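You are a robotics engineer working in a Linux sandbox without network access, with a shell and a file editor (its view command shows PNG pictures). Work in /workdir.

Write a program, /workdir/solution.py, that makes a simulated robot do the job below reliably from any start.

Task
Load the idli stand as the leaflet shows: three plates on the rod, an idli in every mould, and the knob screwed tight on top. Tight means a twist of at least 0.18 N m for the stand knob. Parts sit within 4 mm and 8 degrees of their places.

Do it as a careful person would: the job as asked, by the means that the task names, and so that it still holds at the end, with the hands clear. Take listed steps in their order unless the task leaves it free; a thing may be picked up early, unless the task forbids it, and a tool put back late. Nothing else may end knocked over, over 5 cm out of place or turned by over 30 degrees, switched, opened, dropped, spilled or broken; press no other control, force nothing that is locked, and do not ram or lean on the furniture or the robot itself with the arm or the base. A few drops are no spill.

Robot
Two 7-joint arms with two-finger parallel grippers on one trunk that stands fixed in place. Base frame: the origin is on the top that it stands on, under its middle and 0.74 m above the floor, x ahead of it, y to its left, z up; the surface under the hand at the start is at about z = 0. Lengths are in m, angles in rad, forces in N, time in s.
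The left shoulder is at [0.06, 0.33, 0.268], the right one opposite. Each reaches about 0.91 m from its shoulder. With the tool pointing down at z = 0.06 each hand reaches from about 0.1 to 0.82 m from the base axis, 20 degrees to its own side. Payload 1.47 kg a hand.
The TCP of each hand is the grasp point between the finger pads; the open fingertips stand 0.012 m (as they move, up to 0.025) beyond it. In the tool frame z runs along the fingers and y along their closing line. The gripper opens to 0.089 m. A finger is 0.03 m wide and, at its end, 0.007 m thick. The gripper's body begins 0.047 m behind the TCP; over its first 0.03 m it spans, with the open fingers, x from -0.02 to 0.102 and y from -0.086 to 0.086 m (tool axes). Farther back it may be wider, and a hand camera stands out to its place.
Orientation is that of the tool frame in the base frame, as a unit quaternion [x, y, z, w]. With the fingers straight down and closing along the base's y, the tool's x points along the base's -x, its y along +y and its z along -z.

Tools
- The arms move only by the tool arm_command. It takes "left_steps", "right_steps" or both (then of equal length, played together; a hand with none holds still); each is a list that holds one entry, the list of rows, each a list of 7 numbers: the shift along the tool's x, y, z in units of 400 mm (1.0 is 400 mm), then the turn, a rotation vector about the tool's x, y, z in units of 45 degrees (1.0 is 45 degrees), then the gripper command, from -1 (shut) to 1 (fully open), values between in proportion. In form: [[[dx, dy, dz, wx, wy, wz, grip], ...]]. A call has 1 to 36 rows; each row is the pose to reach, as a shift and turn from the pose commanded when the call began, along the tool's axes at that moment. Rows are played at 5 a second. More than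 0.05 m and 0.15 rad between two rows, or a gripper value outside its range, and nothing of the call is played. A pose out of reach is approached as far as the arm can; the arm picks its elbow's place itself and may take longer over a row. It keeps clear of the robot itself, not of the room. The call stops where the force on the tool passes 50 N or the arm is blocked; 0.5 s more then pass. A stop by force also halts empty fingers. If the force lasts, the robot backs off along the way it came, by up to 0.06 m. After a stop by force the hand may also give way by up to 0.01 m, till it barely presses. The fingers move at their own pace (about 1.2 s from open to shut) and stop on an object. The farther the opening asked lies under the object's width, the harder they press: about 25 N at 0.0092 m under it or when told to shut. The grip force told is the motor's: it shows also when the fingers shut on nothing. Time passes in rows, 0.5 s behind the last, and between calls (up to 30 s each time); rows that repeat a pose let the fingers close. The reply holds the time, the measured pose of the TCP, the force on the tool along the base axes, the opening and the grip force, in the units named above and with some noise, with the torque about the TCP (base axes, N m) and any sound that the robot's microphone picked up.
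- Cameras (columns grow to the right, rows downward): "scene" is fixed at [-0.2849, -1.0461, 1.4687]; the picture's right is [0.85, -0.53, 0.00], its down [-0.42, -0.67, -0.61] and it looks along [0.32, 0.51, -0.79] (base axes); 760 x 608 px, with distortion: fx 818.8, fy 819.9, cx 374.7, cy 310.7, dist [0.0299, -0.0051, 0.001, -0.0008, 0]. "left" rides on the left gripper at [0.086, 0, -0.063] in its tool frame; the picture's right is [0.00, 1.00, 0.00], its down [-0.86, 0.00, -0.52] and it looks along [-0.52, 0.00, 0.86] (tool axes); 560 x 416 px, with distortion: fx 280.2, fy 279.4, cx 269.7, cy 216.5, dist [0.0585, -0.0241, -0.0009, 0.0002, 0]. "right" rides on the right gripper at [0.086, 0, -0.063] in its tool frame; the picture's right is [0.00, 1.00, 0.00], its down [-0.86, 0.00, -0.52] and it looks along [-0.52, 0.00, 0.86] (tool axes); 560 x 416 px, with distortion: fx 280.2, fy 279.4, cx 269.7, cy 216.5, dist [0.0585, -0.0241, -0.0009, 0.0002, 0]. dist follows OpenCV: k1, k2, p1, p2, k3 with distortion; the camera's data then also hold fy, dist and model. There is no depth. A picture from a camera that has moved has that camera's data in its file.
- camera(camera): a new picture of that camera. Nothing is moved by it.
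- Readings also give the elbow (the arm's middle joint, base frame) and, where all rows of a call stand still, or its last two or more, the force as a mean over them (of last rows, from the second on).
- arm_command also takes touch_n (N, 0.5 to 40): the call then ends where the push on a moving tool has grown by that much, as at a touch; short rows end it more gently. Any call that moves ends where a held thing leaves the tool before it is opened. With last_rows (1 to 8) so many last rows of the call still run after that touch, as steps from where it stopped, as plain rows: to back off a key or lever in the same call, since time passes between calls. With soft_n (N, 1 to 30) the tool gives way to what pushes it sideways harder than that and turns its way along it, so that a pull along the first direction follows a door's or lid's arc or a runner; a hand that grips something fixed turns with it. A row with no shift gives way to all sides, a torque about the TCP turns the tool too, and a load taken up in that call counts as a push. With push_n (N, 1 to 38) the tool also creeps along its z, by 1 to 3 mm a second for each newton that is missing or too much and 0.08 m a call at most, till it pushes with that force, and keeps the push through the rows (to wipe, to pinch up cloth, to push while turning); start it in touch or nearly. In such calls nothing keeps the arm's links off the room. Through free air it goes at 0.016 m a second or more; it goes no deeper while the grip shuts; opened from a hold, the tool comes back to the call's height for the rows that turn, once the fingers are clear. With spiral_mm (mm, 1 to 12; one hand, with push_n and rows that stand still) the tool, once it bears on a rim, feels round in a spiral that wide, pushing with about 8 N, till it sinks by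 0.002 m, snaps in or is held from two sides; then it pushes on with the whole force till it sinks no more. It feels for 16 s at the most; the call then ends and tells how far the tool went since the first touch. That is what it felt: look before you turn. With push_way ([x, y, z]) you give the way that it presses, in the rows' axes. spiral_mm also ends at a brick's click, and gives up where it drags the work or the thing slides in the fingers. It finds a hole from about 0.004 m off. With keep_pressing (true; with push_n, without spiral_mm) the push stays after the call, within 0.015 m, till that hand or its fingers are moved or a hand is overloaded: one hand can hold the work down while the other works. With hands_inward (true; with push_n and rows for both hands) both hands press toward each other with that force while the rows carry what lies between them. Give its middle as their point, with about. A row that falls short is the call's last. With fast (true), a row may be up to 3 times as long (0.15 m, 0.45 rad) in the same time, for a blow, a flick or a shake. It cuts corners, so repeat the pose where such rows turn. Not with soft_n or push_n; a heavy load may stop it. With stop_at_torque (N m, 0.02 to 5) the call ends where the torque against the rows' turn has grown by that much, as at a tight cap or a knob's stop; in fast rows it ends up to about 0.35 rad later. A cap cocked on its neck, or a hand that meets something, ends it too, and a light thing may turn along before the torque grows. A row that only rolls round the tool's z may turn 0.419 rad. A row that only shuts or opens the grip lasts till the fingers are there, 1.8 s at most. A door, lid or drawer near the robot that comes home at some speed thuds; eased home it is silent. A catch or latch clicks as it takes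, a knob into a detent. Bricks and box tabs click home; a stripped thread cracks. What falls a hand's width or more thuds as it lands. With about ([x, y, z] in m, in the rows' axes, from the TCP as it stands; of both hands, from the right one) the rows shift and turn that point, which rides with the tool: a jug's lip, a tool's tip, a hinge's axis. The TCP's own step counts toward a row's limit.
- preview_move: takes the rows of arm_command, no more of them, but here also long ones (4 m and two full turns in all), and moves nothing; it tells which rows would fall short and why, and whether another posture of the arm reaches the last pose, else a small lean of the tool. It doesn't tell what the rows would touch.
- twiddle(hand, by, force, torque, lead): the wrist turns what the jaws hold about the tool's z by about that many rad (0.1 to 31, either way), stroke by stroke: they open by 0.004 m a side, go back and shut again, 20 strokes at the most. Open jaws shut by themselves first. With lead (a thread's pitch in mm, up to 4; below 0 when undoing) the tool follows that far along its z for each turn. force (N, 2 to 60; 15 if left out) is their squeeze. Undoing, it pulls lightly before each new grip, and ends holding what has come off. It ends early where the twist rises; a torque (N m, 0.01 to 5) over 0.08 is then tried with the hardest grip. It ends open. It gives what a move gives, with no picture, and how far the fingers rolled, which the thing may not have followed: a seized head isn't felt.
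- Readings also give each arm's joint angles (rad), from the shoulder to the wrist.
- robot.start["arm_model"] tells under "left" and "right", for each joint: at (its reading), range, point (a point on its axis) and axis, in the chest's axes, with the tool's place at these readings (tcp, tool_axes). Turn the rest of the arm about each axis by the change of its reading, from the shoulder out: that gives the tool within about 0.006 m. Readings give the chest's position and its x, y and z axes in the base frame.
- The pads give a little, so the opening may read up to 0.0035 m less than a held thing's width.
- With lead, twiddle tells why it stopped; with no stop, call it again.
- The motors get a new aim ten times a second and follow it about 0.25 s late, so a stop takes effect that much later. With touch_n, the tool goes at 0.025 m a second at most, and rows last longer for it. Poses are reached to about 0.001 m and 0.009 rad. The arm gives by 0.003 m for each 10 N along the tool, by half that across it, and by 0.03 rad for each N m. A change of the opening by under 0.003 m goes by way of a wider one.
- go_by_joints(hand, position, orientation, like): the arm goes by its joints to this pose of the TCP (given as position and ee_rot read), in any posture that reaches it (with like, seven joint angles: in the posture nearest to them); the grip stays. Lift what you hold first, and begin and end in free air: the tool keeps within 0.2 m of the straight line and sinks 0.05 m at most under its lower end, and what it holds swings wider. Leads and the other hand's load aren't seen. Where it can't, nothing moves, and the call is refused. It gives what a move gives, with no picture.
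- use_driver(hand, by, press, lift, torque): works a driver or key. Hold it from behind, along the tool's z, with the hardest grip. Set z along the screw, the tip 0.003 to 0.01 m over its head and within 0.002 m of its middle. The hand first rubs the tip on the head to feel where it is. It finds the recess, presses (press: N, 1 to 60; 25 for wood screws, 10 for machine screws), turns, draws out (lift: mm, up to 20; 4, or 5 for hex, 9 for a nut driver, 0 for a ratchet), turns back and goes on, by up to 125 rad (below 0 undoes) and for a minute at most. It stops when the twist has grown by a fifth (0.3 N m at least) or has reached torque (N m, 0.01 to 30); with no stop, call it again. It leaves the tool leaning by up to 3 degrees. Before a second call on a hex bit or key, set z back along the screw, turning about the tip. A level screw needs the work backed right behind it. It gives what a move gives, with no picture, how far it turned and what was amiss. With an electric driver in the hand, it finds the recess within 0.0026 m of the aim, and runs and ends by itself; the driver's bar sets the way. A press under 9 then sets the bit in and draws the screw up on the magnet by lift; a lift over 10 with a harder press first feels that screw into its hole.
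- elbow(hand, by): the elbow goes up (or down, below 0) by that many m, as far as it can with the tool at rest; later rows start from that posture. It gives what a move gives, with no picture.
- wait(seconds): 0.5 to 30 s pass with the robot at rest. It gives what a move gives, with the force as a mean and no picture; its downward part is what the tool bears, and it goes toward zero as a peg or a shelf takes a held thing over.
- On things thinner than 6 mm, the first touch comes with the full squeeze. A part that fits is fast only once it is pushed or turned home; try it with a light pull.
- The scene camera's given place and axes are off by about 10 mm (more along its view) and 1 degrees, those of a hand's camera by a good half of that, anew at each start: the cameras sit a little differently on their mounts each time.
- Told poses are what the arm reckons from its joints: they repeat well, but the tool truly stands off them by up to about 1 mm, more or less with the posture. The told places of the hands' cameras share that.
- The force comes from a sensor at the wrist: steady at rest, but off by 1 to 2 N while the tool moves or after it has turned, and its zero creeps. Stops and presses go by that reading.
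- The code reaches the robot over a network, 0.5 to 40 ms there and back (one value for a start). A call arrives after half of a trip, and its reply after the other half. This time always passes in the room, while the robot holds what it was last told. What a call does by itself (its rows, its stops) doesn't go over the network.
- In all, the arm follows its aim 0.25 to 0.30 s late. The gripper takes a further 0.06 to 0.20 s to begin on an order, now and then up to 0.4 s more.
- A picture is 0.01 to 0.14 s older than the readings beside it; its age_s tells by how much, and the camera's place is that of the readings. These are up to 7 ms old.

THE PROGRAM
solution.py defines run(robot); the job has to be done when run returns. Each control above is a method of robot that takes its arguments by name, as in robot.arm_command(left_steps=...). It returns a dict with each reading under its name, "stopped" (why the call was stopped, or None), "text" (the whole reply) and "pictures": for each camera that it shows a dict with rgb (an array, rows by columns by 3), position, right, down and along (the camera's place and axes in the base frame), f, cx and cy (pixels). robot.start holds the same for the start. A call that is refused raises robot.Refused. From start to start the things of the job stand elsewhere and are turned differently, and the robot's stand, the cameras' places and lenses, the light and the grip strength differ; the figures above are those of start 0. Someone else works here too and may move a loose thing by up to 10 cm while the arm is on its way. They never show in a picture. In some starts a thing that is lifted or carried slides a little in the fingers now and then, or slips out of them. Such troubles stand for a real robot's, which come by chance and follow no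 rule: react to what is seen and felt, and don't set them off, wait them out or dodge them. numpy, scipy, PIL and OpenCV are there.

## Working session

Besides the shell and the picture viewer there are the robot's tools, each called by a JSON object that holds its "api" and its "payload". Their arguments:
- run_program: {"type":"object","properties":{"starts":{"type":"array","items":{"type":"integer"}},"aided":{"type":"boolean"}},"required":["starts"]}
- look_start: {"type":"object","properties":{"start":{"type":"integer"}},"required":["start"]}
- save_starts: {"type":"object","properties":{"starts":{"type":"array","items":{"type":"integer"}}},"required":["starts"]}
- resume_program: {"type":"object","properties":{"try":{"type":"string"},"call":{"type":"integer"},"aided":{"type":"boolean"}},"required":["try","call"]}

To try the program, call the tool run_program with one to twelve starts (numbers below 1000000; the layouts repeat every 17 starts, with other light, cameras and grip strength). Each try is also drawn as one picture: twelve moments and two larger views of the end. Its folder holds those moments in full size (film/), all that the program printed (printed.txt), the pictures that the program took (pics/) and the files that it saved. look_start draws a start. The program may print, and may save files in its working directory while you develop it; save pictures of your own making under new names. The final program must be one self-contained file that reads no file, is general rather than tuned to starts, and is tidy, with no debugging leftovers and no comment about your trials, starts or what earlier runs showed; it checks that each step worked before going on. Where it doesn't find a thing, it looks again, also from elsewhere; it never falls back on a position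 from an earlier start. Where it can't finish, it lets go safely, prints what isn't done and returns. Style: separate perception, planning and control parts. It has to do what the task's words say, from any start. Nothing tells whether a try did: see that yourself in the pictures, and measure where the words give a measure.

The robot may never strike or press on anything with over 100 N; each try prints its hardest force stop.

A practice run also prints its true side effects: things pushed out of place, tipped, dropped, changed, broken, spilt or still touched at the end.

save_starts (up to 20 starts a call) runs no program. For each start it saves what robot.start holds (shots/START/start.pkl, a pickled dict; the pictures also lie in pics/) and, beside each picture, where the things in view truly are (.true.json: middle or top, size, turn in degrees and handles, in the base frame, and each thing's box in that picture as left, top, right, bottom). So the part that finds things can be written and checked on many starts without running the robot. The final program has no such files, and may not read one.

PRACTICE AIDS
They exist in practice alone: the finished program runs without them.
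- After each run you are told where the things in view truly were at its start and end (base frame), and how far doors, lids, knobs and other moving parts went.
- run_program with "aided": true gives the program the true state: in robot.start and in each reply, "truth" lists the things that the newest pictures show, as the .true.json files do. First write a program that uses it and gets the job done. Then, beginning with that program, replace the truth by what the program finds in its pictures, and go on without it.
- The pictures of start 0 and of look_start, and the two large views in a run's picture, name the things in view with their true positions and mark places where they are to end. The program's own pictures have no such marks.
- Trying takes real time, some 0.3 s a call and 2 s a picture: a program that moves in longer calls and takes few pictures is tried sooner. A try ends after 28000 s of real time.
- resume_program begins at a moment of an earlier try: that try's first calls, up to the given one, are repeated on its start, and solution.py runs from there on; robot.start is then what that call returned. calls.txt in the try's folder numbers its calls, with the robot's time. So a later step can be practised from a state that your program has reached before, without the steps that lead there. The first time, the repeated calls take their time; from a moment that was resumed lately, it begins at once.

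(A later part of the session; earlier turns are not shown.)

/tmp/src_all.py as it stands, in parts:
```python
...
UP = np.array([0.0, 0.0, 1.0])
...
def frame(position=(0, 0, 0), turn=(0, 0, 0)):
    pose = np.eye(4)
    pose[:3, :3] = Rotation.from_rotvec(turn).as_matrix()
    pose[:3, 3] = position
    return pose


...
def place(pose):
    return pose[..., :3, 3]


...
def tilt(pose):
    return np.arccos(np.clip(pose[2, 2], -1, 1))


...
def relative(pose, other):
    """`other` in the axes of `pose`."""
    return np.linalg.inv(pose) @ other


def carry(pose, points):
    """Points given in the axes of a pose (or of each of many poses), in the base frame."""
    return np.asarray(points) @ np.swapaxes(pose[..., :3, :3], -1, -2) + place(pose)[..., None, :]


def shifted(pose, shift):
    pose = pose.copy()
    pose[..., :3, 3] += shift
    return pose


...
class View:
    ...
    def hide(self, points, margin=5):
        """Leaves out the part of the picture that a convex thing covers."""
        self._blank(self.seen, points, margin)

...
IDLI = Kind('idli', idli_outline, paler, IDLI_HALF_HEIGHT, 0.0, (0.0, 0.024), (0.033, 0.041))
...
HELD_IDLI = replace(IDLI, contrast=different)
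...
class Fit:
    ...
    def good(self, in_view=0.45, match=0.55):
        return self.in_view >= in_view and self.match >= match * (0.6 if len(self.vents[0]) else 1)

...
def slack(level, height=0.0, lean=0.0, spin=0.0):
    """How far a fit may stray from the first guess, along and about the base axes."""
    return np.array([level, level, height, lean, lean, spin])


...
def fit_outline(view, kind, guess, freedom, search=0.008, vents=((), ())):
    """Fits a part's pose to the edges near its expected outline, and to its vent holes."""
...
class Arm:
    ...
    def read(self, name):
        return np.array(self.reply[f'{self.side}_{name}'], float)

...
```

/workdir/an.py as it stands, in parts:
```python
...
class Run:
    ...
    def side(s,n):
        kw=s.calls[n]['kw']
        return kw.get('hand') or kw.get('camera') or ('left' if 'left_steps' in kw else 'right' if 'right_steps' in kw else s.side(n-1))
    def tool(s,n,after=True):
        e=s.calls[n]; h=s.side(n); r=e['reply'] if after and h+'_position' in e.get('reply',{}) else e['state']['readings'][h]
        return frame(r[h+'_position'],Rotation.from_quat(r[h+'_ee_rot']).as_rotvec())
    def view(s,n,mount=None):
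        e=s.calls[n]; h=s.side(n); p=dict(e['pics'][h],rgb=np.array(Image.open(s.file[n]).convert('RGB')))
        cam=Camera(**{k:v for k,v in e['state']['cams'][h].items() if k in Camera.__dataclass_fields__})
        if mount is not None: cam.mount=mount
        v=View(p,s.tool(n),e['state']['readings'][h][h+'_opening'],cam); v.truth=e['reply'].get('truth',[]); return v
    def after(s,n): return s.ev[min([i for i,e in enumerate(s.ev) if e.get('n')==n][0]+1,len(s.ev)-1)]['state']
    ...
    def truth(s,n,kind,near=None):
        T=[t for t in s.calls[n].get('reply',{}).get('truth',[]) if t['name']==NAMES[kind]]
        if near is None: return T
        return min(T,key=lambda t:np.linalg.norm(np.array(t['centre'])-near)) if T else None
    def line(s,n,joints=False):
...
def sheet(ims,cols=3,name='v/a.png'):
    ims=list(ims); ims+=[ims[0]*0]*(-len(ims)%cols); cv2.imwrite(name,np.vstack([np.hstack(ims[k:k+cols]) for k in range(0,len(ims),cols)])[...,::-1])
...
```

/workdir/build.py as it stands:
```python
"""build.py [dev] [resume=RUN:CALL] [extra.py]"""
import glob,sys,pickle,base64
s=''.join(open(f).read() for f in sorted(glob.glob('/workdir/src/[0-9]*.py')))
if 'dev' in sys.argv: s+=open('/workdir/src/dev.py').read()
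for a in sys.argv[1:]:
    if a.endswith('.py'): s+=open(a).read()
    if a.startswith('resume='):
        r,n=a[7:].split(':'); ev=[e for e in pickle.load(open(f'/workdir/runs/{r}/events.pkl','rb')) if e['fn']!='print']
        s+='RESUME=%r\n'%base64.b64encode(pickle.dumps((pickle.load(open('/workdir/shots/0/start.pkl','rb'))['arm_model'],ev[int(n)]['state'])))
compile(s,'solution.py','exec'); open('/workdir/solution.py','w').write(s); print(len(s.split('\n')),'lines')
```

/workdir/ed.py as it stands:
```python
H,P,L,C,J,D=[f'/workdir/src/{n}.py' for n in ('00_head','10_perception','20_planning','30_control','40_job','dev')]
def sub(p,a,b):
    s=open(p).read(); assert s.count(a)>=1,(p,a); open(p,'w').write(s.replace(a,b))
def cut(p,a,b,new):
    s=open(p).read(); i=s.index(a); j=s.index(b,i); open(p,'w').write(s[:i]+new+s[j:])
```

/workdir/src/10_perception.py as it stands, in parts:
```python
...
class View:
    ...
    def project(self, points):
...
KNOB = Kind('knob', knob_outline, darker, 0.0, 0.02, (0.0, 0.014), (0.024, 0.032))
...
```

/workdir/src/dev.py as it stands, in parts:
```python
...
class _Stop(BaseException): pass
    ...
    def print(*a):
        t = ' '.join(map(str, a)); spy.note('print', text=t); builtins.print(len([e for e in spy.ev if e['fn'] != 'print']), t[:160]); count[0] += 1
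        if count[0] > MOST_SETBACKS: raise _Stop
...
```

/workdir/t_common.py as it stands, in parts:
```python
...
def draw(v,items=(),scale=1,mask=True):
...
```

```bash
cd /workdir; cat > /tmp/a.py <<'E'
from an import *
R=Run('026_start145')
ims=[]
for n in range(272,384):
    if n<300: print(R.line(n)[:120])
    if n in R.cams and 'right' in R.calls[n]['state']['loads']:
        h=R.after(n)['loads']['right'][1]; T=R.tool(n); P=T@h; k=R.truth(n,'knob',place(P)); f=R.truth(n,'foot',place(P)); pl=R.truth(n,'plate',place(P))
        print('   ',n,'hold',place(h)*1e3,'tilt %.1f'%np.degrees(tilt(P)),'mid',carry(P,[UP*.015])[0]*1e3,'true',k and np.array(k['centre'])*1e3,k and k.get('size'),'| stand',R.after(n)['stand'][0][:2,3]*1e3,pl and np.array(pl['centre'][:2])*1e3)
        if len(ims)<6 and n>281:
            v=R.view(n); im=draw(v,[(KNOB,P)],scale=3,mask=False); u=(v.project(carry(P,[UP*.015]))[0]*3).astype(int); ims.append(im[u[1]-180:u[1]+180,u[0]-200:u[0]+200])
sheet(ims)
E
python3 -c "import sys; sys.path.insert(0,'.'); exec(open('/tmp/a.py').read())"; sed -n '/^def regard_load/,/^class Stand/p' src/10_perception.py
```

```text
272 R seat_idli/settle t497 p196.0,10.2,139.3 h15/-0 o55.7 F0,0,-0 Mz0.01
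273 R seat_idli/lower t500 p195.9,9.9,129.9 h15/-0 o55.7 F0,0,0 Mz0.00 STOP touch
274 R release/set_fingers t501 p195.8,9.9,129.8 h15/-0 o65.6 F0,-0,0 Mz-0.01
275 R seat_idli/rise_to t502 p196.5,10.0,196.3 h15/-0 o65.6 F0,0,0 Mz-0.01
276 R inspect/travel t504 p190.7,3.2,230.9 h-0/-26 o88.4 F1,0,1 Mz-0.01
277 R travel/raise_elbow t505 p190.5,4.1,231.4 h-0/-26 o88.4 F0,0,0 Mz-0.01
278 R seat_idli/inspect PIC
279 R look_before/travel t508 p378.7,-87.7,111.0 h-30/-0 o55.7 F0,-0,-0 Mz-0.01
280 R look/look_at_load PIC
281 R take/travel t509 p377.5,-86.9,111.1 h-30/0 o55.7 F-0,-0,-0 Mz0.00
282 R take/lower t513 p377.3,-86.8,35.7 h-30/0 o55.7 F0,0,0 Mz0.00
283 R take/set_fingers t514 p377.2,-86.9,35.6 h-30/0 o31.7 F0,0,0 Mz0.01
284 R fetch/take t516 p377.7,-86.9,76.4 h-30/0 o31.7 F0,0,-0 Mz0.00
285 R add_knob/travel t518 p239.7,4.3,206.2 h0/-0 o31.7 F-0,0,0 Mz0.00
286 R look/look_at_load PIC
    286 hold [ 3.63 -0.   31.91] tilt 0.2 mid [243.35   4.21 189.3 ] true [241.   4. 185.] [0.032, 0.032, 0.03] | stand [241.23   3.95] [241.   4.]
287 R feel_for_rod/settle t519 p238.0,4.0,180.3 h0/0 o31.7 F-0,0,-0 Mz0.00
288 R feel_for_rod/lower t521 p238.8,4.6,179.3 h0/0 o31.7 F1,-0,0 Mz0.00 STOP touch
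289 R feel_for_rod/rise_to t522 p238.1,3.7,180.0 h0/0 o31.7 F0,0,-0 Mz0.00
290 R look/look_at_load PIC
    290 hold [ 4.95 -0.   30.29] tilt 0.3 mid [242.94   3.65 164.68] true [239.   4. 159.] [0.032, 0.032, 0.03] | stand [241.25   4.13] [241.   4.]
291 R feel_for_rod/settle t523 p237.9,4.5,180.2 h0/-0 o31.7 F0,-0,0 Mz0.00
292 R feel_for_rod/settle t524 p237.8,4.2,180.1 h0/0 o31.7 F2,1,2 Mz0.00
293 R feel_for_rod/lower t525 p237.9,4.1,180.0 h0/0 o31.7 F1,-0,1 Mz0.00 STOP touch
294 R feel_for_rod/rise_to t526 p237.9,4.3,180.0 h0/0 o31.7 F1,-0,1 Mz0.00
295 R look/look_at_load PIC
    295 hold [ 6.01 -0.   29.42] tilt 0.3 mid [243.8    4.26 165.55] true [239.   4. 159.] [0.032, 0.032, 0.03] | stand [241.5    4.43] [241.   4.]
296 R feel_for_rod/settle t527 p235.6,5.3,180.1 h0/-0 o31.7 F1,-0,3 Mz0.00
297 R feel_for_rod/settle t528 p235.8,5.6,180.1 h0/0 o31.7 F-1,-2,7 Mz-0.01
298 R feel_for_rod/lower t529 p235.5,5.8,180.1 h0/0 o31.7 F-0,0,1 Mz-0.01 STOP touch
299 R look/look_at_load PIC
    299 hold [ 6.07  0.   29.2 ] tilt 0.2 mid [241.5    5.76 165.88] true [236.   6. 160.] [0.032, 0.032, 0.03] | stand [241.25   4.12] [241.   4.]
    306 hold [ 5.97  0.   29.35] tilt 0.3 mid [239.96   4.99 165.71] true [235.   5. 160.] [0.032, 0.032, 0.03] | stand [241.33   4.21] [241.   4.]
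    311 hold [ 5.47  0.   29.85] tilt 0.5 mid [239.78   3.85 165.16] true [235.   4. 159.] [0.032, 0.032, 0.03] | stand [241.49   3.97] [241.   4.]
    316 hold [ 6.    0.   29.28] tilt 0.1 mid [241.68   2.04 165.92] true [237.   2. 160.] [0.032, 0.032, 0.03] | stand [241.29   3.86] [241.   4.]
    322 hold [ 6.39  0.   29.09] tilt 0.7 mid [241.98   3.78 165.98] true [237.   4. 160.] [0.032, 0.032, 0.03] | stand [241.21   4.11] [241.   4.]
    327 hold [ 6.39 -0.   29.09] tilt 0.0 mid [244.64   3.52 165.  ] true [239.   4. 159.] [0.032, 0.032, 0.03] | stand [240.99   3.9 ] [241.   4.]
    331 hold [ 5.89  0.   29.4 ] tilt 0.3 mid [242.29   4.73 164.96] true [237.   5. 159.] [0.032, 0.032, 0.03] | stand [239.61   4.59] [239.   5.]
    337 hold [ 6.43  0.   28.85] tilt 0.2 mid [240.78   6.83 165.63] true [235.   7. 159.] [0.032, 0.032, 0.03] | stand [237.98   6.3 ] [238.   7.]
    343 hold [ 5.82  0.   29.74] tilt 0.0 mid [236.57   8.78 165.25] true [232.   9. 159.] [0.032, 0.032, 0.03] | stand [236.31   8.15] [236.   8.]
    348 hold [ 4.    0.   31.84] tilt 0.3 mid [233.07   9.59 163.34] true [230.  10. 159.] [0.032, 0.032, 0.03] | stand [236.32   7.74] [236.   8.]
    354 hold [ 3.74  0.   32.12] tilt 0.3 mid [234.92   8.66 163.76] true [232.   9. 160.] [0.032, 0.032, 0.03] | stand [236.2    7.92] [236.   8.]
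    359 hold [ 5.13  0.   30.43] tilt 0.1 mid [235.3    8.56 164.57] true [231.   9. 159.] [0.032, 0.032, 0.03] | stand [236.26   8.01] [236.   8.]
    363 hold [ 4.59  0.   31.3 ] tilt 0.0 mid [233.63   6.36 163.79] true [230.   6. 159.] [0.032, 0.032, 0.03] | stand [236.06   7.82] [236.   8.]
    366 hold [ 4.66  0.   30.86] tilt 0.1 mid [235.04   5.86 164.14] true [231.   6. 159.] [0.032, 0.032, 0.03] | stand [236.36   7.64] [236.   8.]
    371 hold [ 4.66  0.   30.86] tilt 0.0 mid [236.21   6.17 164.13] true [233.   6. 159.] [0.032, 0.032, 0.03] | stand [236.11   8.28] [236.   8.]
    376 hold [ 5.28 -0.   30.09] tilt 0.1 mid [238.16   5.76 165.01] true [234.   6. 159.] [0.032, 0.032, 0.03] | stand [236.13   8.05] [236.   8.]
    382 hold [ 4.19  0.   31.74] tilt 0.1 mid [236.93   6.63 165.65] true [234.   7. 162.] [0.032, 0.032, 0.03] | stand [234.19   6.54] [234.   7.]
def regard_load(view, kind, hold):
    """A held part's pose in the tool's axes, as the view shows it; the part is then hidden."""
    guess = view.tool @ hold
    if kind is PLATE:
        pose = find_held_plate(view, guess)
    else:
        fits = (fit_outline(view, HELD_IDLI if kind is IDLI else kind, guess, slack(0.002, 0.002),
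                            search) for search in (0, 0.004, 0.01))
        pose = next((fit.pose for fit in fits if fit.good(0.3, 0.65)
                     and abs(relative(view.tool, fit.pose)[1, 3]) < 0.0015), guess)
        pose = shifted(pose, -relative(view.tool, pose)[1, 3] * view.tool[:3, 1])
    view.hide(carry(pose, kind.outline(place(relative(pose, view.pose)))[0]))
    return relative(view.tool, pose)


def find_tray(views):
    """The tray's pose, from the view that shows most of its leaf; None if none does."""
    best, pose = 0.0, None
    for view in views:
        grid = table_grid(place(view.pose), 0.55, TRAY_FLOOR_Z, 0.003)
        pixels = view.project(grid)
        leaf = view.sample(view.leaf, pixels) * view.sample(view.seen, pixels) > 0.5
        patches, count = ndimage.label(ndimage.binary_closing(ndimage.binary_opening(leaf)))
        if count:
            cells = grid[patches == np.bincount(patches.ravel())[1:].argmax() + 1]
            middle, size, degrees = cv2.minAreaRect(np.float32(cells[:, :2] * 1000))
            worth = len(cells) * (2 if view.calibrated else 1)
            if worth > best and np.allclose(size, 2000 * TRAY_FLOOR_HALF, atol=25):
                best, pose = worth, frame(np.r_[middle, 0] / 1000, UP * np.radians(degrees))
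    return pose


def find_backdrop(views, cell=0.005):
    """The x at which the table ends, and the middle of the leaflet's lower edge (or None)."""
    grid = table_grid((0.4, 0.0), 0.9, 0.0, cell)
    bare, pale = np.zeros((2, *grid.shape[:2]), np.float32)
    for view in views:
        pixels = view.project(grid)
        seen = view.sample(view.seen, pixels)
        bare = np.maximum(bare, seen * view.sample(view.bare, pixels))
        pale = np.maximum(pale, seen * view.sample(view.pale, pixels))
    bare = np.float32(ndimage.binary_opening(bare > 0.5))
    far_edge = np.percentile(grid[bare > 0][:, 0], 99.5)
    offsets = table_grid((0, 0), 0.3, 0.0, cell)
    best, leaflet = 2.1, None
    for angle in np.radians(np.arange(-30, 31, 2)):
        back, side = offsets @ radial(angle), np.abs(offsets @ radial(angle + np.pi / 2))
        sheet = (side < LEAFLET_HALF) & (back > 0) & (back < 0.04)
        before = (side < LEAFLET_HALF) & (back < 0) & (back > -0.02)
        beside = (np.abs(side - LEAFLET_HALF - 0.03) < 0.02) & (back > 0) & (back < 0.03)
        score = sum(cv2.filter2D(layer, -1, np.float32(patch / patch.sum()), borderType=0)
                    for layer, patch in ((pale * (1 - bare), sheet), (bare, before), (bare, beside)))
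        if score.max() > best:
            best, leaflet = score.max(), frame(grid.reshape(-1, 3)[score.argmax()], UP * angle)
    return far_edge, leaflet


@dataclass(eq=False)
class Thing:
    """A loose part, and the view that placed it best."""
    kind: Kind
    pose: np.ndarray
    view: View

    @property
    def doubt(self):
        return self.view.doubt(self.pose)

    @property
    def middle(self):
        return self.pose @ frame(UP * self.kind.widest_z)

    @property
    def fallen(self):
        return self.kind is KNOB and tilt(self.pose) > 0.5


class Stand:
```

View /workdir/v/a.png

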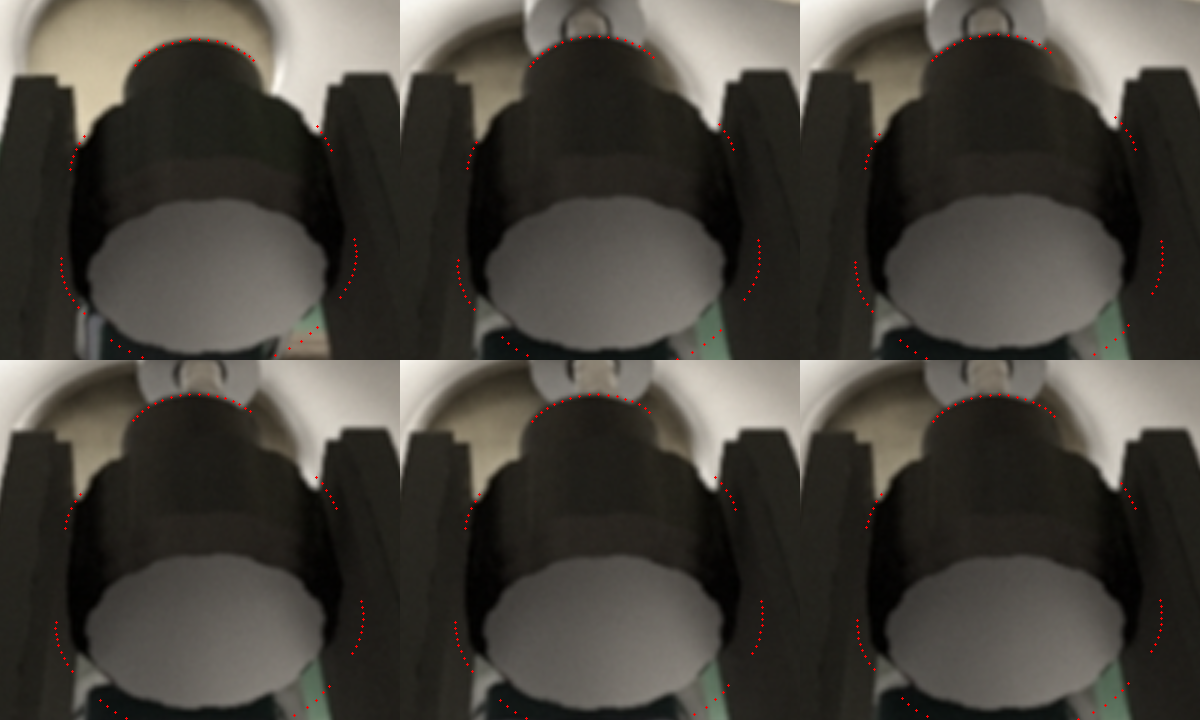

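```bash
cd /workdir; sed -n '/^class View/,/^def match_vents/p' src/10_perception.py | head -260; cat > t25.py <<'E'
from an import *
out=[]
for d in sorted(glob.glob('runs/02[0-9]*/events.pkl')):
    name=d.split('/')[1]
    try: R=Run(name)
    except Exception: continue
    prev=None
    for n in range(1,R.N):
        L=R.calls[n]['state']['loads']; h=R.side(n)
        if h not in L: prev=None
        elif n in R.file and L[h][0] in('knob','idli') and prev is None:
            prev=1; kind,h0=L[h]; T=R.tool(n); t=R.truth(n,kind,place(T@h0))
            if t is None or h not in R.after(n)['loads']: continue
            v=R.view(n); out.append((name,n,kind,h0,R.after(n)['loads'][h][1],place(relative(T,frame(t['centre']))),T))
pickle.dump(out,open('/tmp/holds.pkl','wb'))
for name,n,kind,h0,h1,true,T in out:
    m=lambda h:carry(h,[UP*(.015 if kind=='knob' else 0)])[0]
    if kind=='knob' or np.linalg.norm(true-m(h0))>.0025 or np.linalg.norm(true-m(h1))>.0025: print(name,n,kind,'slip',((true-m(h0))*1e3).round(1),'fit err',((m(h1)-true)*1e3).round(1))
print(len(out))
E
python3 t25.py
```

```text
class View:
    """One picture of a hand camera: where it was taken and what each pixel shows."""

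    def __init__(self, picture, tool, opening, camera):
        self.tool, self.calibrated = tool, camera.calibrated
        self.height_doubt = 0.0 if camera.calibrated else 0.016
        self.focal = np.array([picture['f'], picture.get('fy', picture['f'])])
        self.middle = np.array([picture['cx'], picture['cy']])
        self.distortion = np.array(picture.get('dist', np.zeros(5)), float)
        axes = np.array([picture['right'], picture['down'], picture['along']]).T
        self.nominal = frame(carry(tool, [CAMERA_PLACE])[0], Rotation.from_matrix(axes).as_rotvec())
        self.set_mount(camera.mount)
        self.rgb = np.asarray(picture['rgb'], np.float32)
        self.smooth = cv2.GaussianBlur(self.rgb, (0, 0), 0.8)
        self.seen = self._beside_fingers(opening, 4 if camera.calibrated else 18)
        self._sort_colours(camera)

    def set_mount(self, mount):
        self.pose = self.nominal @ frame(mount[:3], mount[3:])

    def project(self, points):
        local = (np.asarray(points) - place(self.pose)) @ self.pose[:3, :3]
        depth = np.maximum(local[..., 2], 1e-4)
        x, y = (np.clip(local[..., k] / depth, -1.3, 1.3) for k in range(2))
        k1, k2, p1, p2, k3 = self.distortion
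        r = x * x + y * y
        gain = 1 + r * (k1 + r * (k2 + r * k3))
        bent = [x * gain + 2 * p1 * x * y + p2 * (r + 2 * x * x),
                y * gain + 2 * p2 * x * y + p1 * (r + 2 * y * y)]
        return np.stack(bent, axis=-1) * self.focal + self.middle

    @staticmethod
    def sample(image, pixels):
        """The image's values at an array of pixels; 0 outside the picture."""
        grid = np.float32(pixels).reshape(-1, pixels.shape[-2], 2)
        values = cv2.remap(image, grid, None, cv2.INTER_LINEAR)
        return values.reshape(pixels.shape[:-1] + image.shape[2:])

    def share(self, image, points):
        """The image's mean over those of the points that are in view, and what part these are."""
        pixels = self.project(points)
        seen = self.sample(self.seen, pixels)
        return (self.sample(image, pixels) * seen).sum(-1) / (seen.sum(-1) + 1e-6), seen.mean(-1)

    def doubt(self, pose):
        """How far off a place that was found in this view may be."""
        return np.linalg.norm(place(pose) - place(self.pose)) * (0.005 if self.calibrated else 0.04)

    def hide(self, points, margin=5):
        """Leaves out the part of the picture that a convex thing covers."""
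        self._blank(self.seen, points, margin)

    def _blank(self, image, points, margin):
        hull = cv2.convexHull(np.int32(np.round(self.project(points))))
        cv2.fillConvexPoly(image, hull, 0.0)
        cv2.polylines(image, [hull], True, 0.0, 2 * margin)

    def _beside_fingers(self, opening, margin):
        seen = np.ones(self.rgb.shape[:2], np.float32)
        pad = [(0.015, 0.0, 0.0), (0.015, 0.007, 0.0), (0.015, 0.0, 0.07), (0.015, 0.007, 0.07)]
        back = [(0.009, 0.0, 0.006), (0.009, 0.013, 0.006), (0.009, 0.017, 0.05), (0.009, 0, 0.05)]
        knuckle = [(0.015, 0.005, 0.04), (0.015, 0.02, 0.04), (0.015, 0.045, 0.07),
                   (0.015, 0.045, 0.085), (0.015, 0.0, 0.085)]
        for side in (-1, 1):
            for part in (pad, back, knuckle):
                corners = [(end * x, side * (opening / 2 + y), fingertip(opening) - z)
                           for x, y, z in part for end in (-1, 1)]
                self._blank(seen, carry(self.tool, corners), margin)
        return seen

    def _sort_colours(self, camera):
        """Tells the green table and leaf from the steel, the idlis and the black knob."""
        red, green, blue = np.moveaxis(np.log(cv2.GaussianBlur(self.rgb, (0, 0), 0.9) + 8), 2, 0)
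        hue = np.stack([green - red, green - blue], axis=-1)
        pixels = self.project(table_grid((0.25, 0.0), 0.3, 0.0, 0.005))
        columns, rows = np.int32(pixels[self.sample(self.seen, pixels) > 0.999]).T
        votes, *edges = np.histogram2d(*hue[rows, columns].T, bins=100, range=[(-0.3, 0.7)] * 2)
        votes = ndimage.gaussian_filter(votes, 1.5)
        if camera.table_hue is None or votes.max() > camera.table_votes:
            best = np.unravel_index(votes.argmax(), votes.shape)
            camera.table_hue = np.array([e[k] + 0.005 for e, k in zip(edges, best)])
            camera.table_votes = votes.max()
        greener, yellower = np.moveaxis(hue - camera.table_hue, 2, 0)
        table = (np.abs(greener) < 0.14) & (np.abs(yellower) < 0.14)
        leaf = (greener > -0.05) & (yellower > 0.3)
        plain = (greener <= -0.14) & (greener > -0.55) & (np.abs(yellower + 0.05) < 0.3)
        lighter = green - np.median(green[table] if table.any() else green)
        self.leaf = np.float32(leaf)
        self.bare = np.float32((greener > -0.14) & (yellower > -0.14))
        self.pale = np.float32(plain & (lighter > -0.35))
        self.plain = np.float32(plain)

    def specks(self, size):
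        """The middles of the small dark spots that are about `size` pixels wide."""
        blur = max(1.0, 0.35 * size)
        grey = np.log(self.rgb.mean(axis=2) + 10)
        xx, xy, yy = (ndimage.gaussian_filter(grey, blur, order=order) * blur ** 2
                      for order in ((0, 2), (1, 1), (2, 0)))
        roundness = ((xx + yy) / 2 - np.hypot((xx - yy) / 2, xy)) * self.seen
        peaks = (roundness == ndimage.maximum_filter(roundness, 5)) & (roundness > 0.01)
        rows, columns = np.nonzero(peaks[1:-1, 1:-1])
        rows, columns, depth = rows + 1, columns + 1, xx + yy
        across = vertex(*(depth[rows, columns + k] for k in (-1, 0, 1)))
        down = vertex(*(depth[rows + k, columns] for k in (-1, 0, 1)))
        return np.stack([columns + across, rows + down], axis=-1)


def vertex(before, at, after):
    """Where the parabola through three evenly spaced values peaks."""
    return np.clip((after - before) / np.maximum(2 * (2 * at - before - after), 1e-9), -1, 1)


def edge_circle(radius, z, eye, count=96, outward=1):
    """A round edge as seen from `eye`: its points, and normals square to the lines of sight."""
    points = circle(radius, z, count)
    normals = unit(np.cross(points - eye, circle(1, 0, count, np.pi / 2)))
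    return points, normals * outward * np.sign(eye[2] - z)


def silhouette(profile, eye, count=64):
    """The same for the outline of a convex turned body with this (radius, z) profile."""
    ahead = unit(UP * profile[:, 1].mean() - eye)
    side = unit(np.cross(ahead, np.eye(3)[np.abs(ahead).argmin()]))
    around = circle(1, 0, count)[:, :2] @ np.array([side, np.cross(ahead, side)])
    normals = around
    for _ in range(3):
        level = normals * [1, 1, 0]
        facing = np.stack([np.linalg.norm(level, axis=1), normals[:, 2]], axis=1)
        radius, z = profile[(facing @ profile.T).argmax(axis=1)].T
        points = unit(level) * radius[:, None] + UP * z[:, None]
        sight = points - eye
        normals = unit(around - ahead * ((sight * around).sum(1) / (sight @ ahead))[:, None])
    return points, normals


def plate_outline(eye):
    return edge_circle(PLATE_RADIUS, PLATE_RIM_Z, eye)


def foot_outline(eye):
    edges = edge_circle(RING_OUTER, RING_Z, eye, 64), edge_circle(RING_INNER, RING_Z, eye, 48, -1)
    return tuple(np.concatenate(part) for part in zip(*edges))


def idli_outline(eye):
    return silhouette(IDLI_PROFILE, eye)


def knob_outline(eye):
    return silhouette(KNOB_PROFILE, eye)


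def finger_outline(eye):
    """Three straight edges of each of the fully open fingers, in the tool's axes."""
    points, normals = [], []
    for side, edge in product((-1, 1), FINGER_EDGES):
        ends = (edge + [0, FULL_OPENING / 2, fingertip(FULL_OPENING)]) * [1, side, 1]
        points.append(np.linspace(*ends, 8))
        normals.append(side * unit(np.cross(points[-1] - eye, ends[1] - ends[0])))
    return np.concatenate(points), np.concatenate(normals)


def paler(step):
    return 2 * step[..., 0] - step[..., 1]


def darker(step):
    """Black things are darker than what is round them or, where they shine, less green."""
    return np.maximum(-2 * step[..., 1], 2 * (step[..., 0] + step[..., 2]) - 4 * step[..., 1])


def creamier(step):
    return 4 * (step[..., 1] - step[..., 2])


def different(step):
    return np.hypot(paler(step), 2 * np.maximum(step[..., 0] - step[..., 2], 0))


@dataclass(frozen=True)
class Kind:
    """How one kind of part looks."""
    name: str
    outline: object  # eye -> edge points and their normals, in the part's axes
    contrast: object  # the step in colour from outside to inside -> the strength of that edge
    rest_z: float = 0.0  # the height of its origin when it stands on the table
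    widest_z: float = 0.0  # the height of its widest place over its origin
    body: tuple = ()  # between these radii it covers the table, seen from above
    surround: tuple = ()  # between these the table shows


PLATE = Kind('plate', plate_outline, paler, 0.0, PLATE_RIM_Z, (0.02, 0.078), (0.089, 0.099))
FOOT = Kind('foot', foot_outline, paler, 0.0, RING_Z, (0.059, 0.065), (0.035, 0.052))
IDLI = Kind('idli', idli_outline, paler, IDLI_HALF_HEIGHT, 0.0, (0.0, 0.024), (0.033, 0.041))
IDLI_ON_STEEL = replace(IDLI, contrast=creamier)
HELD_IDLI = replace(IDLI, contrast=different)
KNOB = Kind('knob', knob_outline, darker, 0.0, 0.02, (0.0, 0.014), (0.024, 0.032))
FINGERS = Kind('fingers', finger_outline, darker)

# A part that doesn't stand level: the leans to try, and how much higher its middle then is.
LEANING = {PLATE: (circle(0.24, 0, 6), 0.013),
           IDLI: (circle(0.17, 0, 6), 0.0),
           KNOB: (np.r_[circle(1.17, 0, 24), circle(np.pi / 2, 0, 24)], -0.004)}


@dataclass
class Fit:
    """A pose, the part of the outline that was in view, and the part of that which matched."""
    pose: np.ndarray
    in_view: float
    match: float
    vents: tuple = ((), ())  # a plate's vent holes: which ones were found, and their pixels

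    @property
    def evidence(self):
        return self.match + len(self.vents[0]) / len(VENTS)

    def good(self, in_view=0.45, match=0.55):
        return self.in_view >= in_view and self.match >= match * (0.6 if len(self.vents[0]) else 1)

    def whole(self, match):
        """Whether so much of the outline was found that it tells the part from other things."""
        return self.match > match and self.in_view * self.match > 0.55


def slack(level, height=0.0, lean=0.0, spin=0.0):
    """How far a fit may stray from the first guess, along and about the base axes."""
    return np.array([level, level, height, lean, lean, spin])


def trace_edges(view, kind, pose, reach):
    """The edge strength across each point of the expected outline, `reach` pixels either way."""
    points, normals = kind.outline(place(relative(pose, view.pose)))
    pixels = view.project(carry(pose, points))
    across = unit((normals @ pose[:3, :3].T @ view.pose[:3, :3])[:, :2])
    steps = np.arange(-reach - 0.5, reach + 0.6, 0.5)
    lines = pixels[:, None] + steps[:, None] * across[:, None]
    colours = view.sample(view.smooth, lines)
    seen = (view.sample(view.seen, lines) > 0.999) | (kind is FINGERS)
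    strength = kind.contrast(colours[:, :-2] - colours[:, 2:]) * (seen[:, :-2] & seen[:, 2:])
    return points, pixels, across, steps[1:-1], strength, seen[:, len(steps) // 2]


def slide_outline(view, kind, pose, search, depth):
    """The pose shifted to where most edges lie on its outline.

    It is shifted level by up to `search`, and along the line of sight by up to `depth`.
    """
    sight = place(view.pose) - place(pose)
    scale = view.focal[0] / np.linalg.norm(sight)
    reach = int((1.6 * search + 0.5 * depth) * scale) + 2
    points, pixels, across, steps, strength, _ = trace_edges(view, kind, pose, reach)
    strength = ndimage.maximum_filter1d(np.sqrt(np.clip(strength, 0, 30)), 3, axis=1)
    gain = [((view.project(carry(pose, points) + 1e-3 * way) - pixels) * across).sum(1) * 1e3
            for way in np.eye(3)]
    ticks = np.linspace(-search, search, 2 * min(int(search * scale) + 1, 30) + 1)
    shifts = np.stack(np.meshgrid(ticks, ticks, 0), axis=-1).reshape(-1, 3)
    shifts = shifts[np.linalg.norm(shifts, axis=1) <= search]
    nearer = 0.003 * np.arange(-int(depth / 0.003), int(depth / 0.003) + 1)
    shifts = (shifts + np.multiply.outer(nearer, unit(sight))[:, None]).reshape(-1, 3)
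020_start116 305 knob slip [ 0.4 -0.6  0.2] fit err [ 0.5  0.6 -0.9]
020_start122 170 idli slip [ 0.   0.1 -0.9] fit err [-1.3 -0.1  2.9]
020_start122 387 knob slip [ 0.7 -0.3 -0.2] fit err [-0.1  0.3 -0.1]
020_start126 194 idli slip [-0.7  0.3  0.4] fit err [-2.1 -0.3  2.3]
020_start126 339 knob slip [-0.4  0.3  0.1] fit err [ 0.5 -0.3 -0.2]
020_start130 311 knob slip [0.1 0.6 0. ] fit err [ 0.1 -0.6  0.1]
020_start131 331 knob slip [-0.5 -0.5 -0.5] fit err [ 0.9  0.5 -0.2]
020_start132 323 knob slip [-0.6  0.2  0. ] fit err [ 1.  -0.2 -0.3]
020_start133 419 knob slip [-0.3 -0.2 -0.4] fit err [0.6 0.2 0.7]
020_start134 315 knob slip [-0.1  0.5  0.1] fit err [ 0.5 -0.5 -0.3]
021_start0 47 knob slip [ 0.1  0.5 -0.3] fit err [ 0.2 -0.5  0.3]
021_start1 48 knob slip [-0.6 -0.2 -0.2] fit err [0.9 0.2 0.1]
021_start10 48 knob slip [1.  0.3 0.3] fit err [-0.4 -0.3 -0.5]
021_start12 46 knob slip [-0.8  0.4  0.2] fit err [ 0.8 -0.4 -0.3]
021_start3 48 knob slip [ 0.9  0.2 -0.4] fit err [ 0.2 -0.2  0. ]
021_start5 50 knob slip [-0.4  0.3 -0.2] fit err [ 0.8 -0.3  0.5]
021_start8 46 knob slip [ 0.4  0.1 -0.1] fit err [ 0.4 -0.1 -0.3]
021_start9 48 knob slip [-0.6 -0.1 -0.2] fit err [1.1 0.1 0. ]
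023_start10 152 knob slip [-2.9 -0.2 -3.5] fit err [ 0.6  0.2 -0.2]
023_start8 149 knob slip [ 0.3 -0.3 -7.4] fit err [-0.3  0.3  7.4]
024_start0 120 knob slip [-1.7  0.4 -3. ] fit err [ 2.7 -0.4  1. ]
024_start0 162 knob slip [ 2.4  0.3 -7.9] fit err [-2.4 -0.3  7.9]
024_start0 177 knob slip [ 1.5  1.  -4.2] fit err [-1.5 -1.   4.2]
024_start3 161 knob slip [-1.2 -0.3  1.3] fit err [ 0.2  0.3 -0.4]
024_start3 201 knob slip [-0.3  0.3 -5.7] fit err [ 0.3 -0.3  5.7]
024_start3 214 knob slip [-0.3  0.3  1.8] fit err [ 0.9 -0.3  0.1]
024_start3 255 knob slip [ 0.4 -0.3 -7.2] fit err [-0.4  0.3  7.2]
024_start3 268 knob slip [ 0.5  0.1 -0.2] fit err [ 0.7 -0.1  0.4]
024_start3 281 knob slip [ 0.3 -0.5 -0.8] fit err [0.2 0.5 0.4]
024_start8 116 knob slip [ 0.2  0.5 -7.7] fit err [-0.2 -0.5  7.7]
024_start8 131 knob slip [ 1.9  0.  -0.7] fit err [-2.5 -0.   2.2]
025_start138 294 idli slip [ 0.  -0.2  0. ] fit err [-3.2  0.2  0.7]
025_start138 346 knob slip [ 0.1  0.4 -0.3] fit err [ 0.3 -0.4  0.1]
025_start139 298 knob slip [0.2 0.9 0.3] fit err [ 0.2 -0.9 -0.4]
025_start140 330 knob slip [ 0.1 -0.3 -0.4] fit err [0.5 0.3 0.4]
025_start141 308 knob slip [ 1.  -0.2 -0.5] fit err [-0.7  0.2  0.3]
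025_start142 322 knob slip [0.8 0.4 0. ] fit err [-0.1 -0.4 -0.2]
025_start150 210 idli slip [ 1.5 -0.4  2.3] fit err [-0.1  0.4 -0.5]
025_start150 272 idli slip [ 1.5 -0.5  2.4] fit err [-1.5  0.5 -2.4]
025_start150 305 knob slip [ 0.7 -0.2 -0.1] fit err [-0.2  0.2  0.5]
026_start140 292 knob slip [0.2 0.3 0.2] fit err [ 0.2 -0.3 -0.3]
026_start143 321 knob slip [-0.3  0.3  0.1] fit err [ 0.5 -0.3 -0.2]
026_start144 209 idli slip [ 0.3 -0.1 -1. ] fit err [-1.6  0.1  2.1]
026_start144 327 knob slip [-0.7 -0.4 -0.2] fit err [0.4 0.4 0.4]
026_start145 286 knob slip [0.8 0.2 0.6] fit err [ 2.4 -0.2 -4.3]
026_start145 414 knob slip [-0.3 -0.5  0.2] fit err [ 0.5  0.5 -0.2]
026_start146 295 knob slip [-0.6 -0.2 -0.9] fit err [ 0.6  0.2 -0.2]
026_start147 302 knob slip [-0.4 -0.5 -0. ] fit err [ 0.7  0.5 -0.2]
026_start149 293 knob slip [ 0.2 -0.2  0.1] fit err [-0.5  0.2  0.4]
250
```

```bash
cd /workdir; cat > /tmp/e.py <<'E'
from ed import *
cut(P,'''    else:
        fits = (fit_outline(view, HELD_IDLI''','''    view.hide(carry(pose, kind.outline(''','''    else:
        pose = find_held(view, HELD_IDLI if kind is IDLI else kind, guess)
''')
sub(P,'''def regard_load(view, kind, hold):''','''def find_held(view, kind, guess):
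    """The pose of a small held part, which may have slid down but stays midway between the pads."""
    for search in (0, 0.004, 0.01):
        fit = fit_outline(view, kind, guess, slack(0.002, 0.002), search)
        aside = relative(view.tool, fit.pose)[1, 3]
        if fit.good(0.3, 0.65) and max(abs(aside), fit.pose[2, 3] - guess[2, 3]) < 0.0015:
            return shifted(fit.pose, -aside * view.tool[:3, 1])
    return guess


def regard_load(view, kind, hold):''')
E
PYTHONPATH=. python3 /tmp/e.py; cat > /tmp/a.py <<'E'
from an import *
out=pickle.load(open('/tmp/holds.pkl','rb')); Rs={}; E={'idli':[],'knob':[]}
for name,n,kind,h0,h1,true,T in out:
    if name[:3] in('023','024'): continue
    if name not in Rs: Rs={name:Run(name)}
    R=Rs[name]; m=lambda h:carry(h,[UP*(.015 if kind=='knob' else 0)])[0]
    h2=regard_load(R.view(n),globals()[kind.upper()],h0); w=lambda h:T[:3,:3]@(m(h)-true)*1e3
    E[kind].append([np.linalg.norm(w(h)[:2]) for h in (h0,h1,h2)])
    if np.abs(h2-h1).max()>3e-4 or max(E[kind][-1])>1.8: print(name,n,kind,'prior',w(h0).round(1),'old',w(h1).round(1),'new',w(h2).round(1))
for k,e in E.items(): print(k,len(e),np.sqrt(np.mean(np.square(e),0)),np.max(e,0))
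E
python3 -c "import sys; sys.path.insert(0,'.'); exec(open('/tmp/a.py').read())"
```

```text
025_start138 294 idli prior [ 0.2 -0.   0. ] old [ 0.1 -3.2  1. ] new [ 0.1 -3.2  1. ]
026_start143 152 idli prior [-0.1 -0.2  0.2] old [ 1.  -2.1 -0.3] new [ 1.  -2.1 -0.3]
026_start145 286 knob prior [-0.8  0.2  0.6] old [2.3 0.2 4.3] new [-0.8  0.2  0.6]
idli 207 [0.64 0.79 0.79] [1.79 3.15 3.15]
knob 30 [0.67 0.8  0.7 ] [1.04 2.35 1.05]
```

```bash
cd /workdir; python3 build.py dev; sleep 420; wc -l /tmp/mc_?.txt; grep -h -v ' 4.6$' /tmp/mc_?.txt; grep -h '\] .*\[' /tmp/mc_?.txt
```

```text
2251 lines
  13 /tmp/mc_k.txt
  43 /tmp/mc_p.txt
  56 total
8 8 [0.27 0.02] [knob 97>165] pR iR iR iL pL iL iR iR pL iR iR iR kR right 4.6
9 9 [ 0.34 -0.  ] [knob 98>177] pL iL iR iR pR iR iR iR pL iR iR iR kR right 4.6
```

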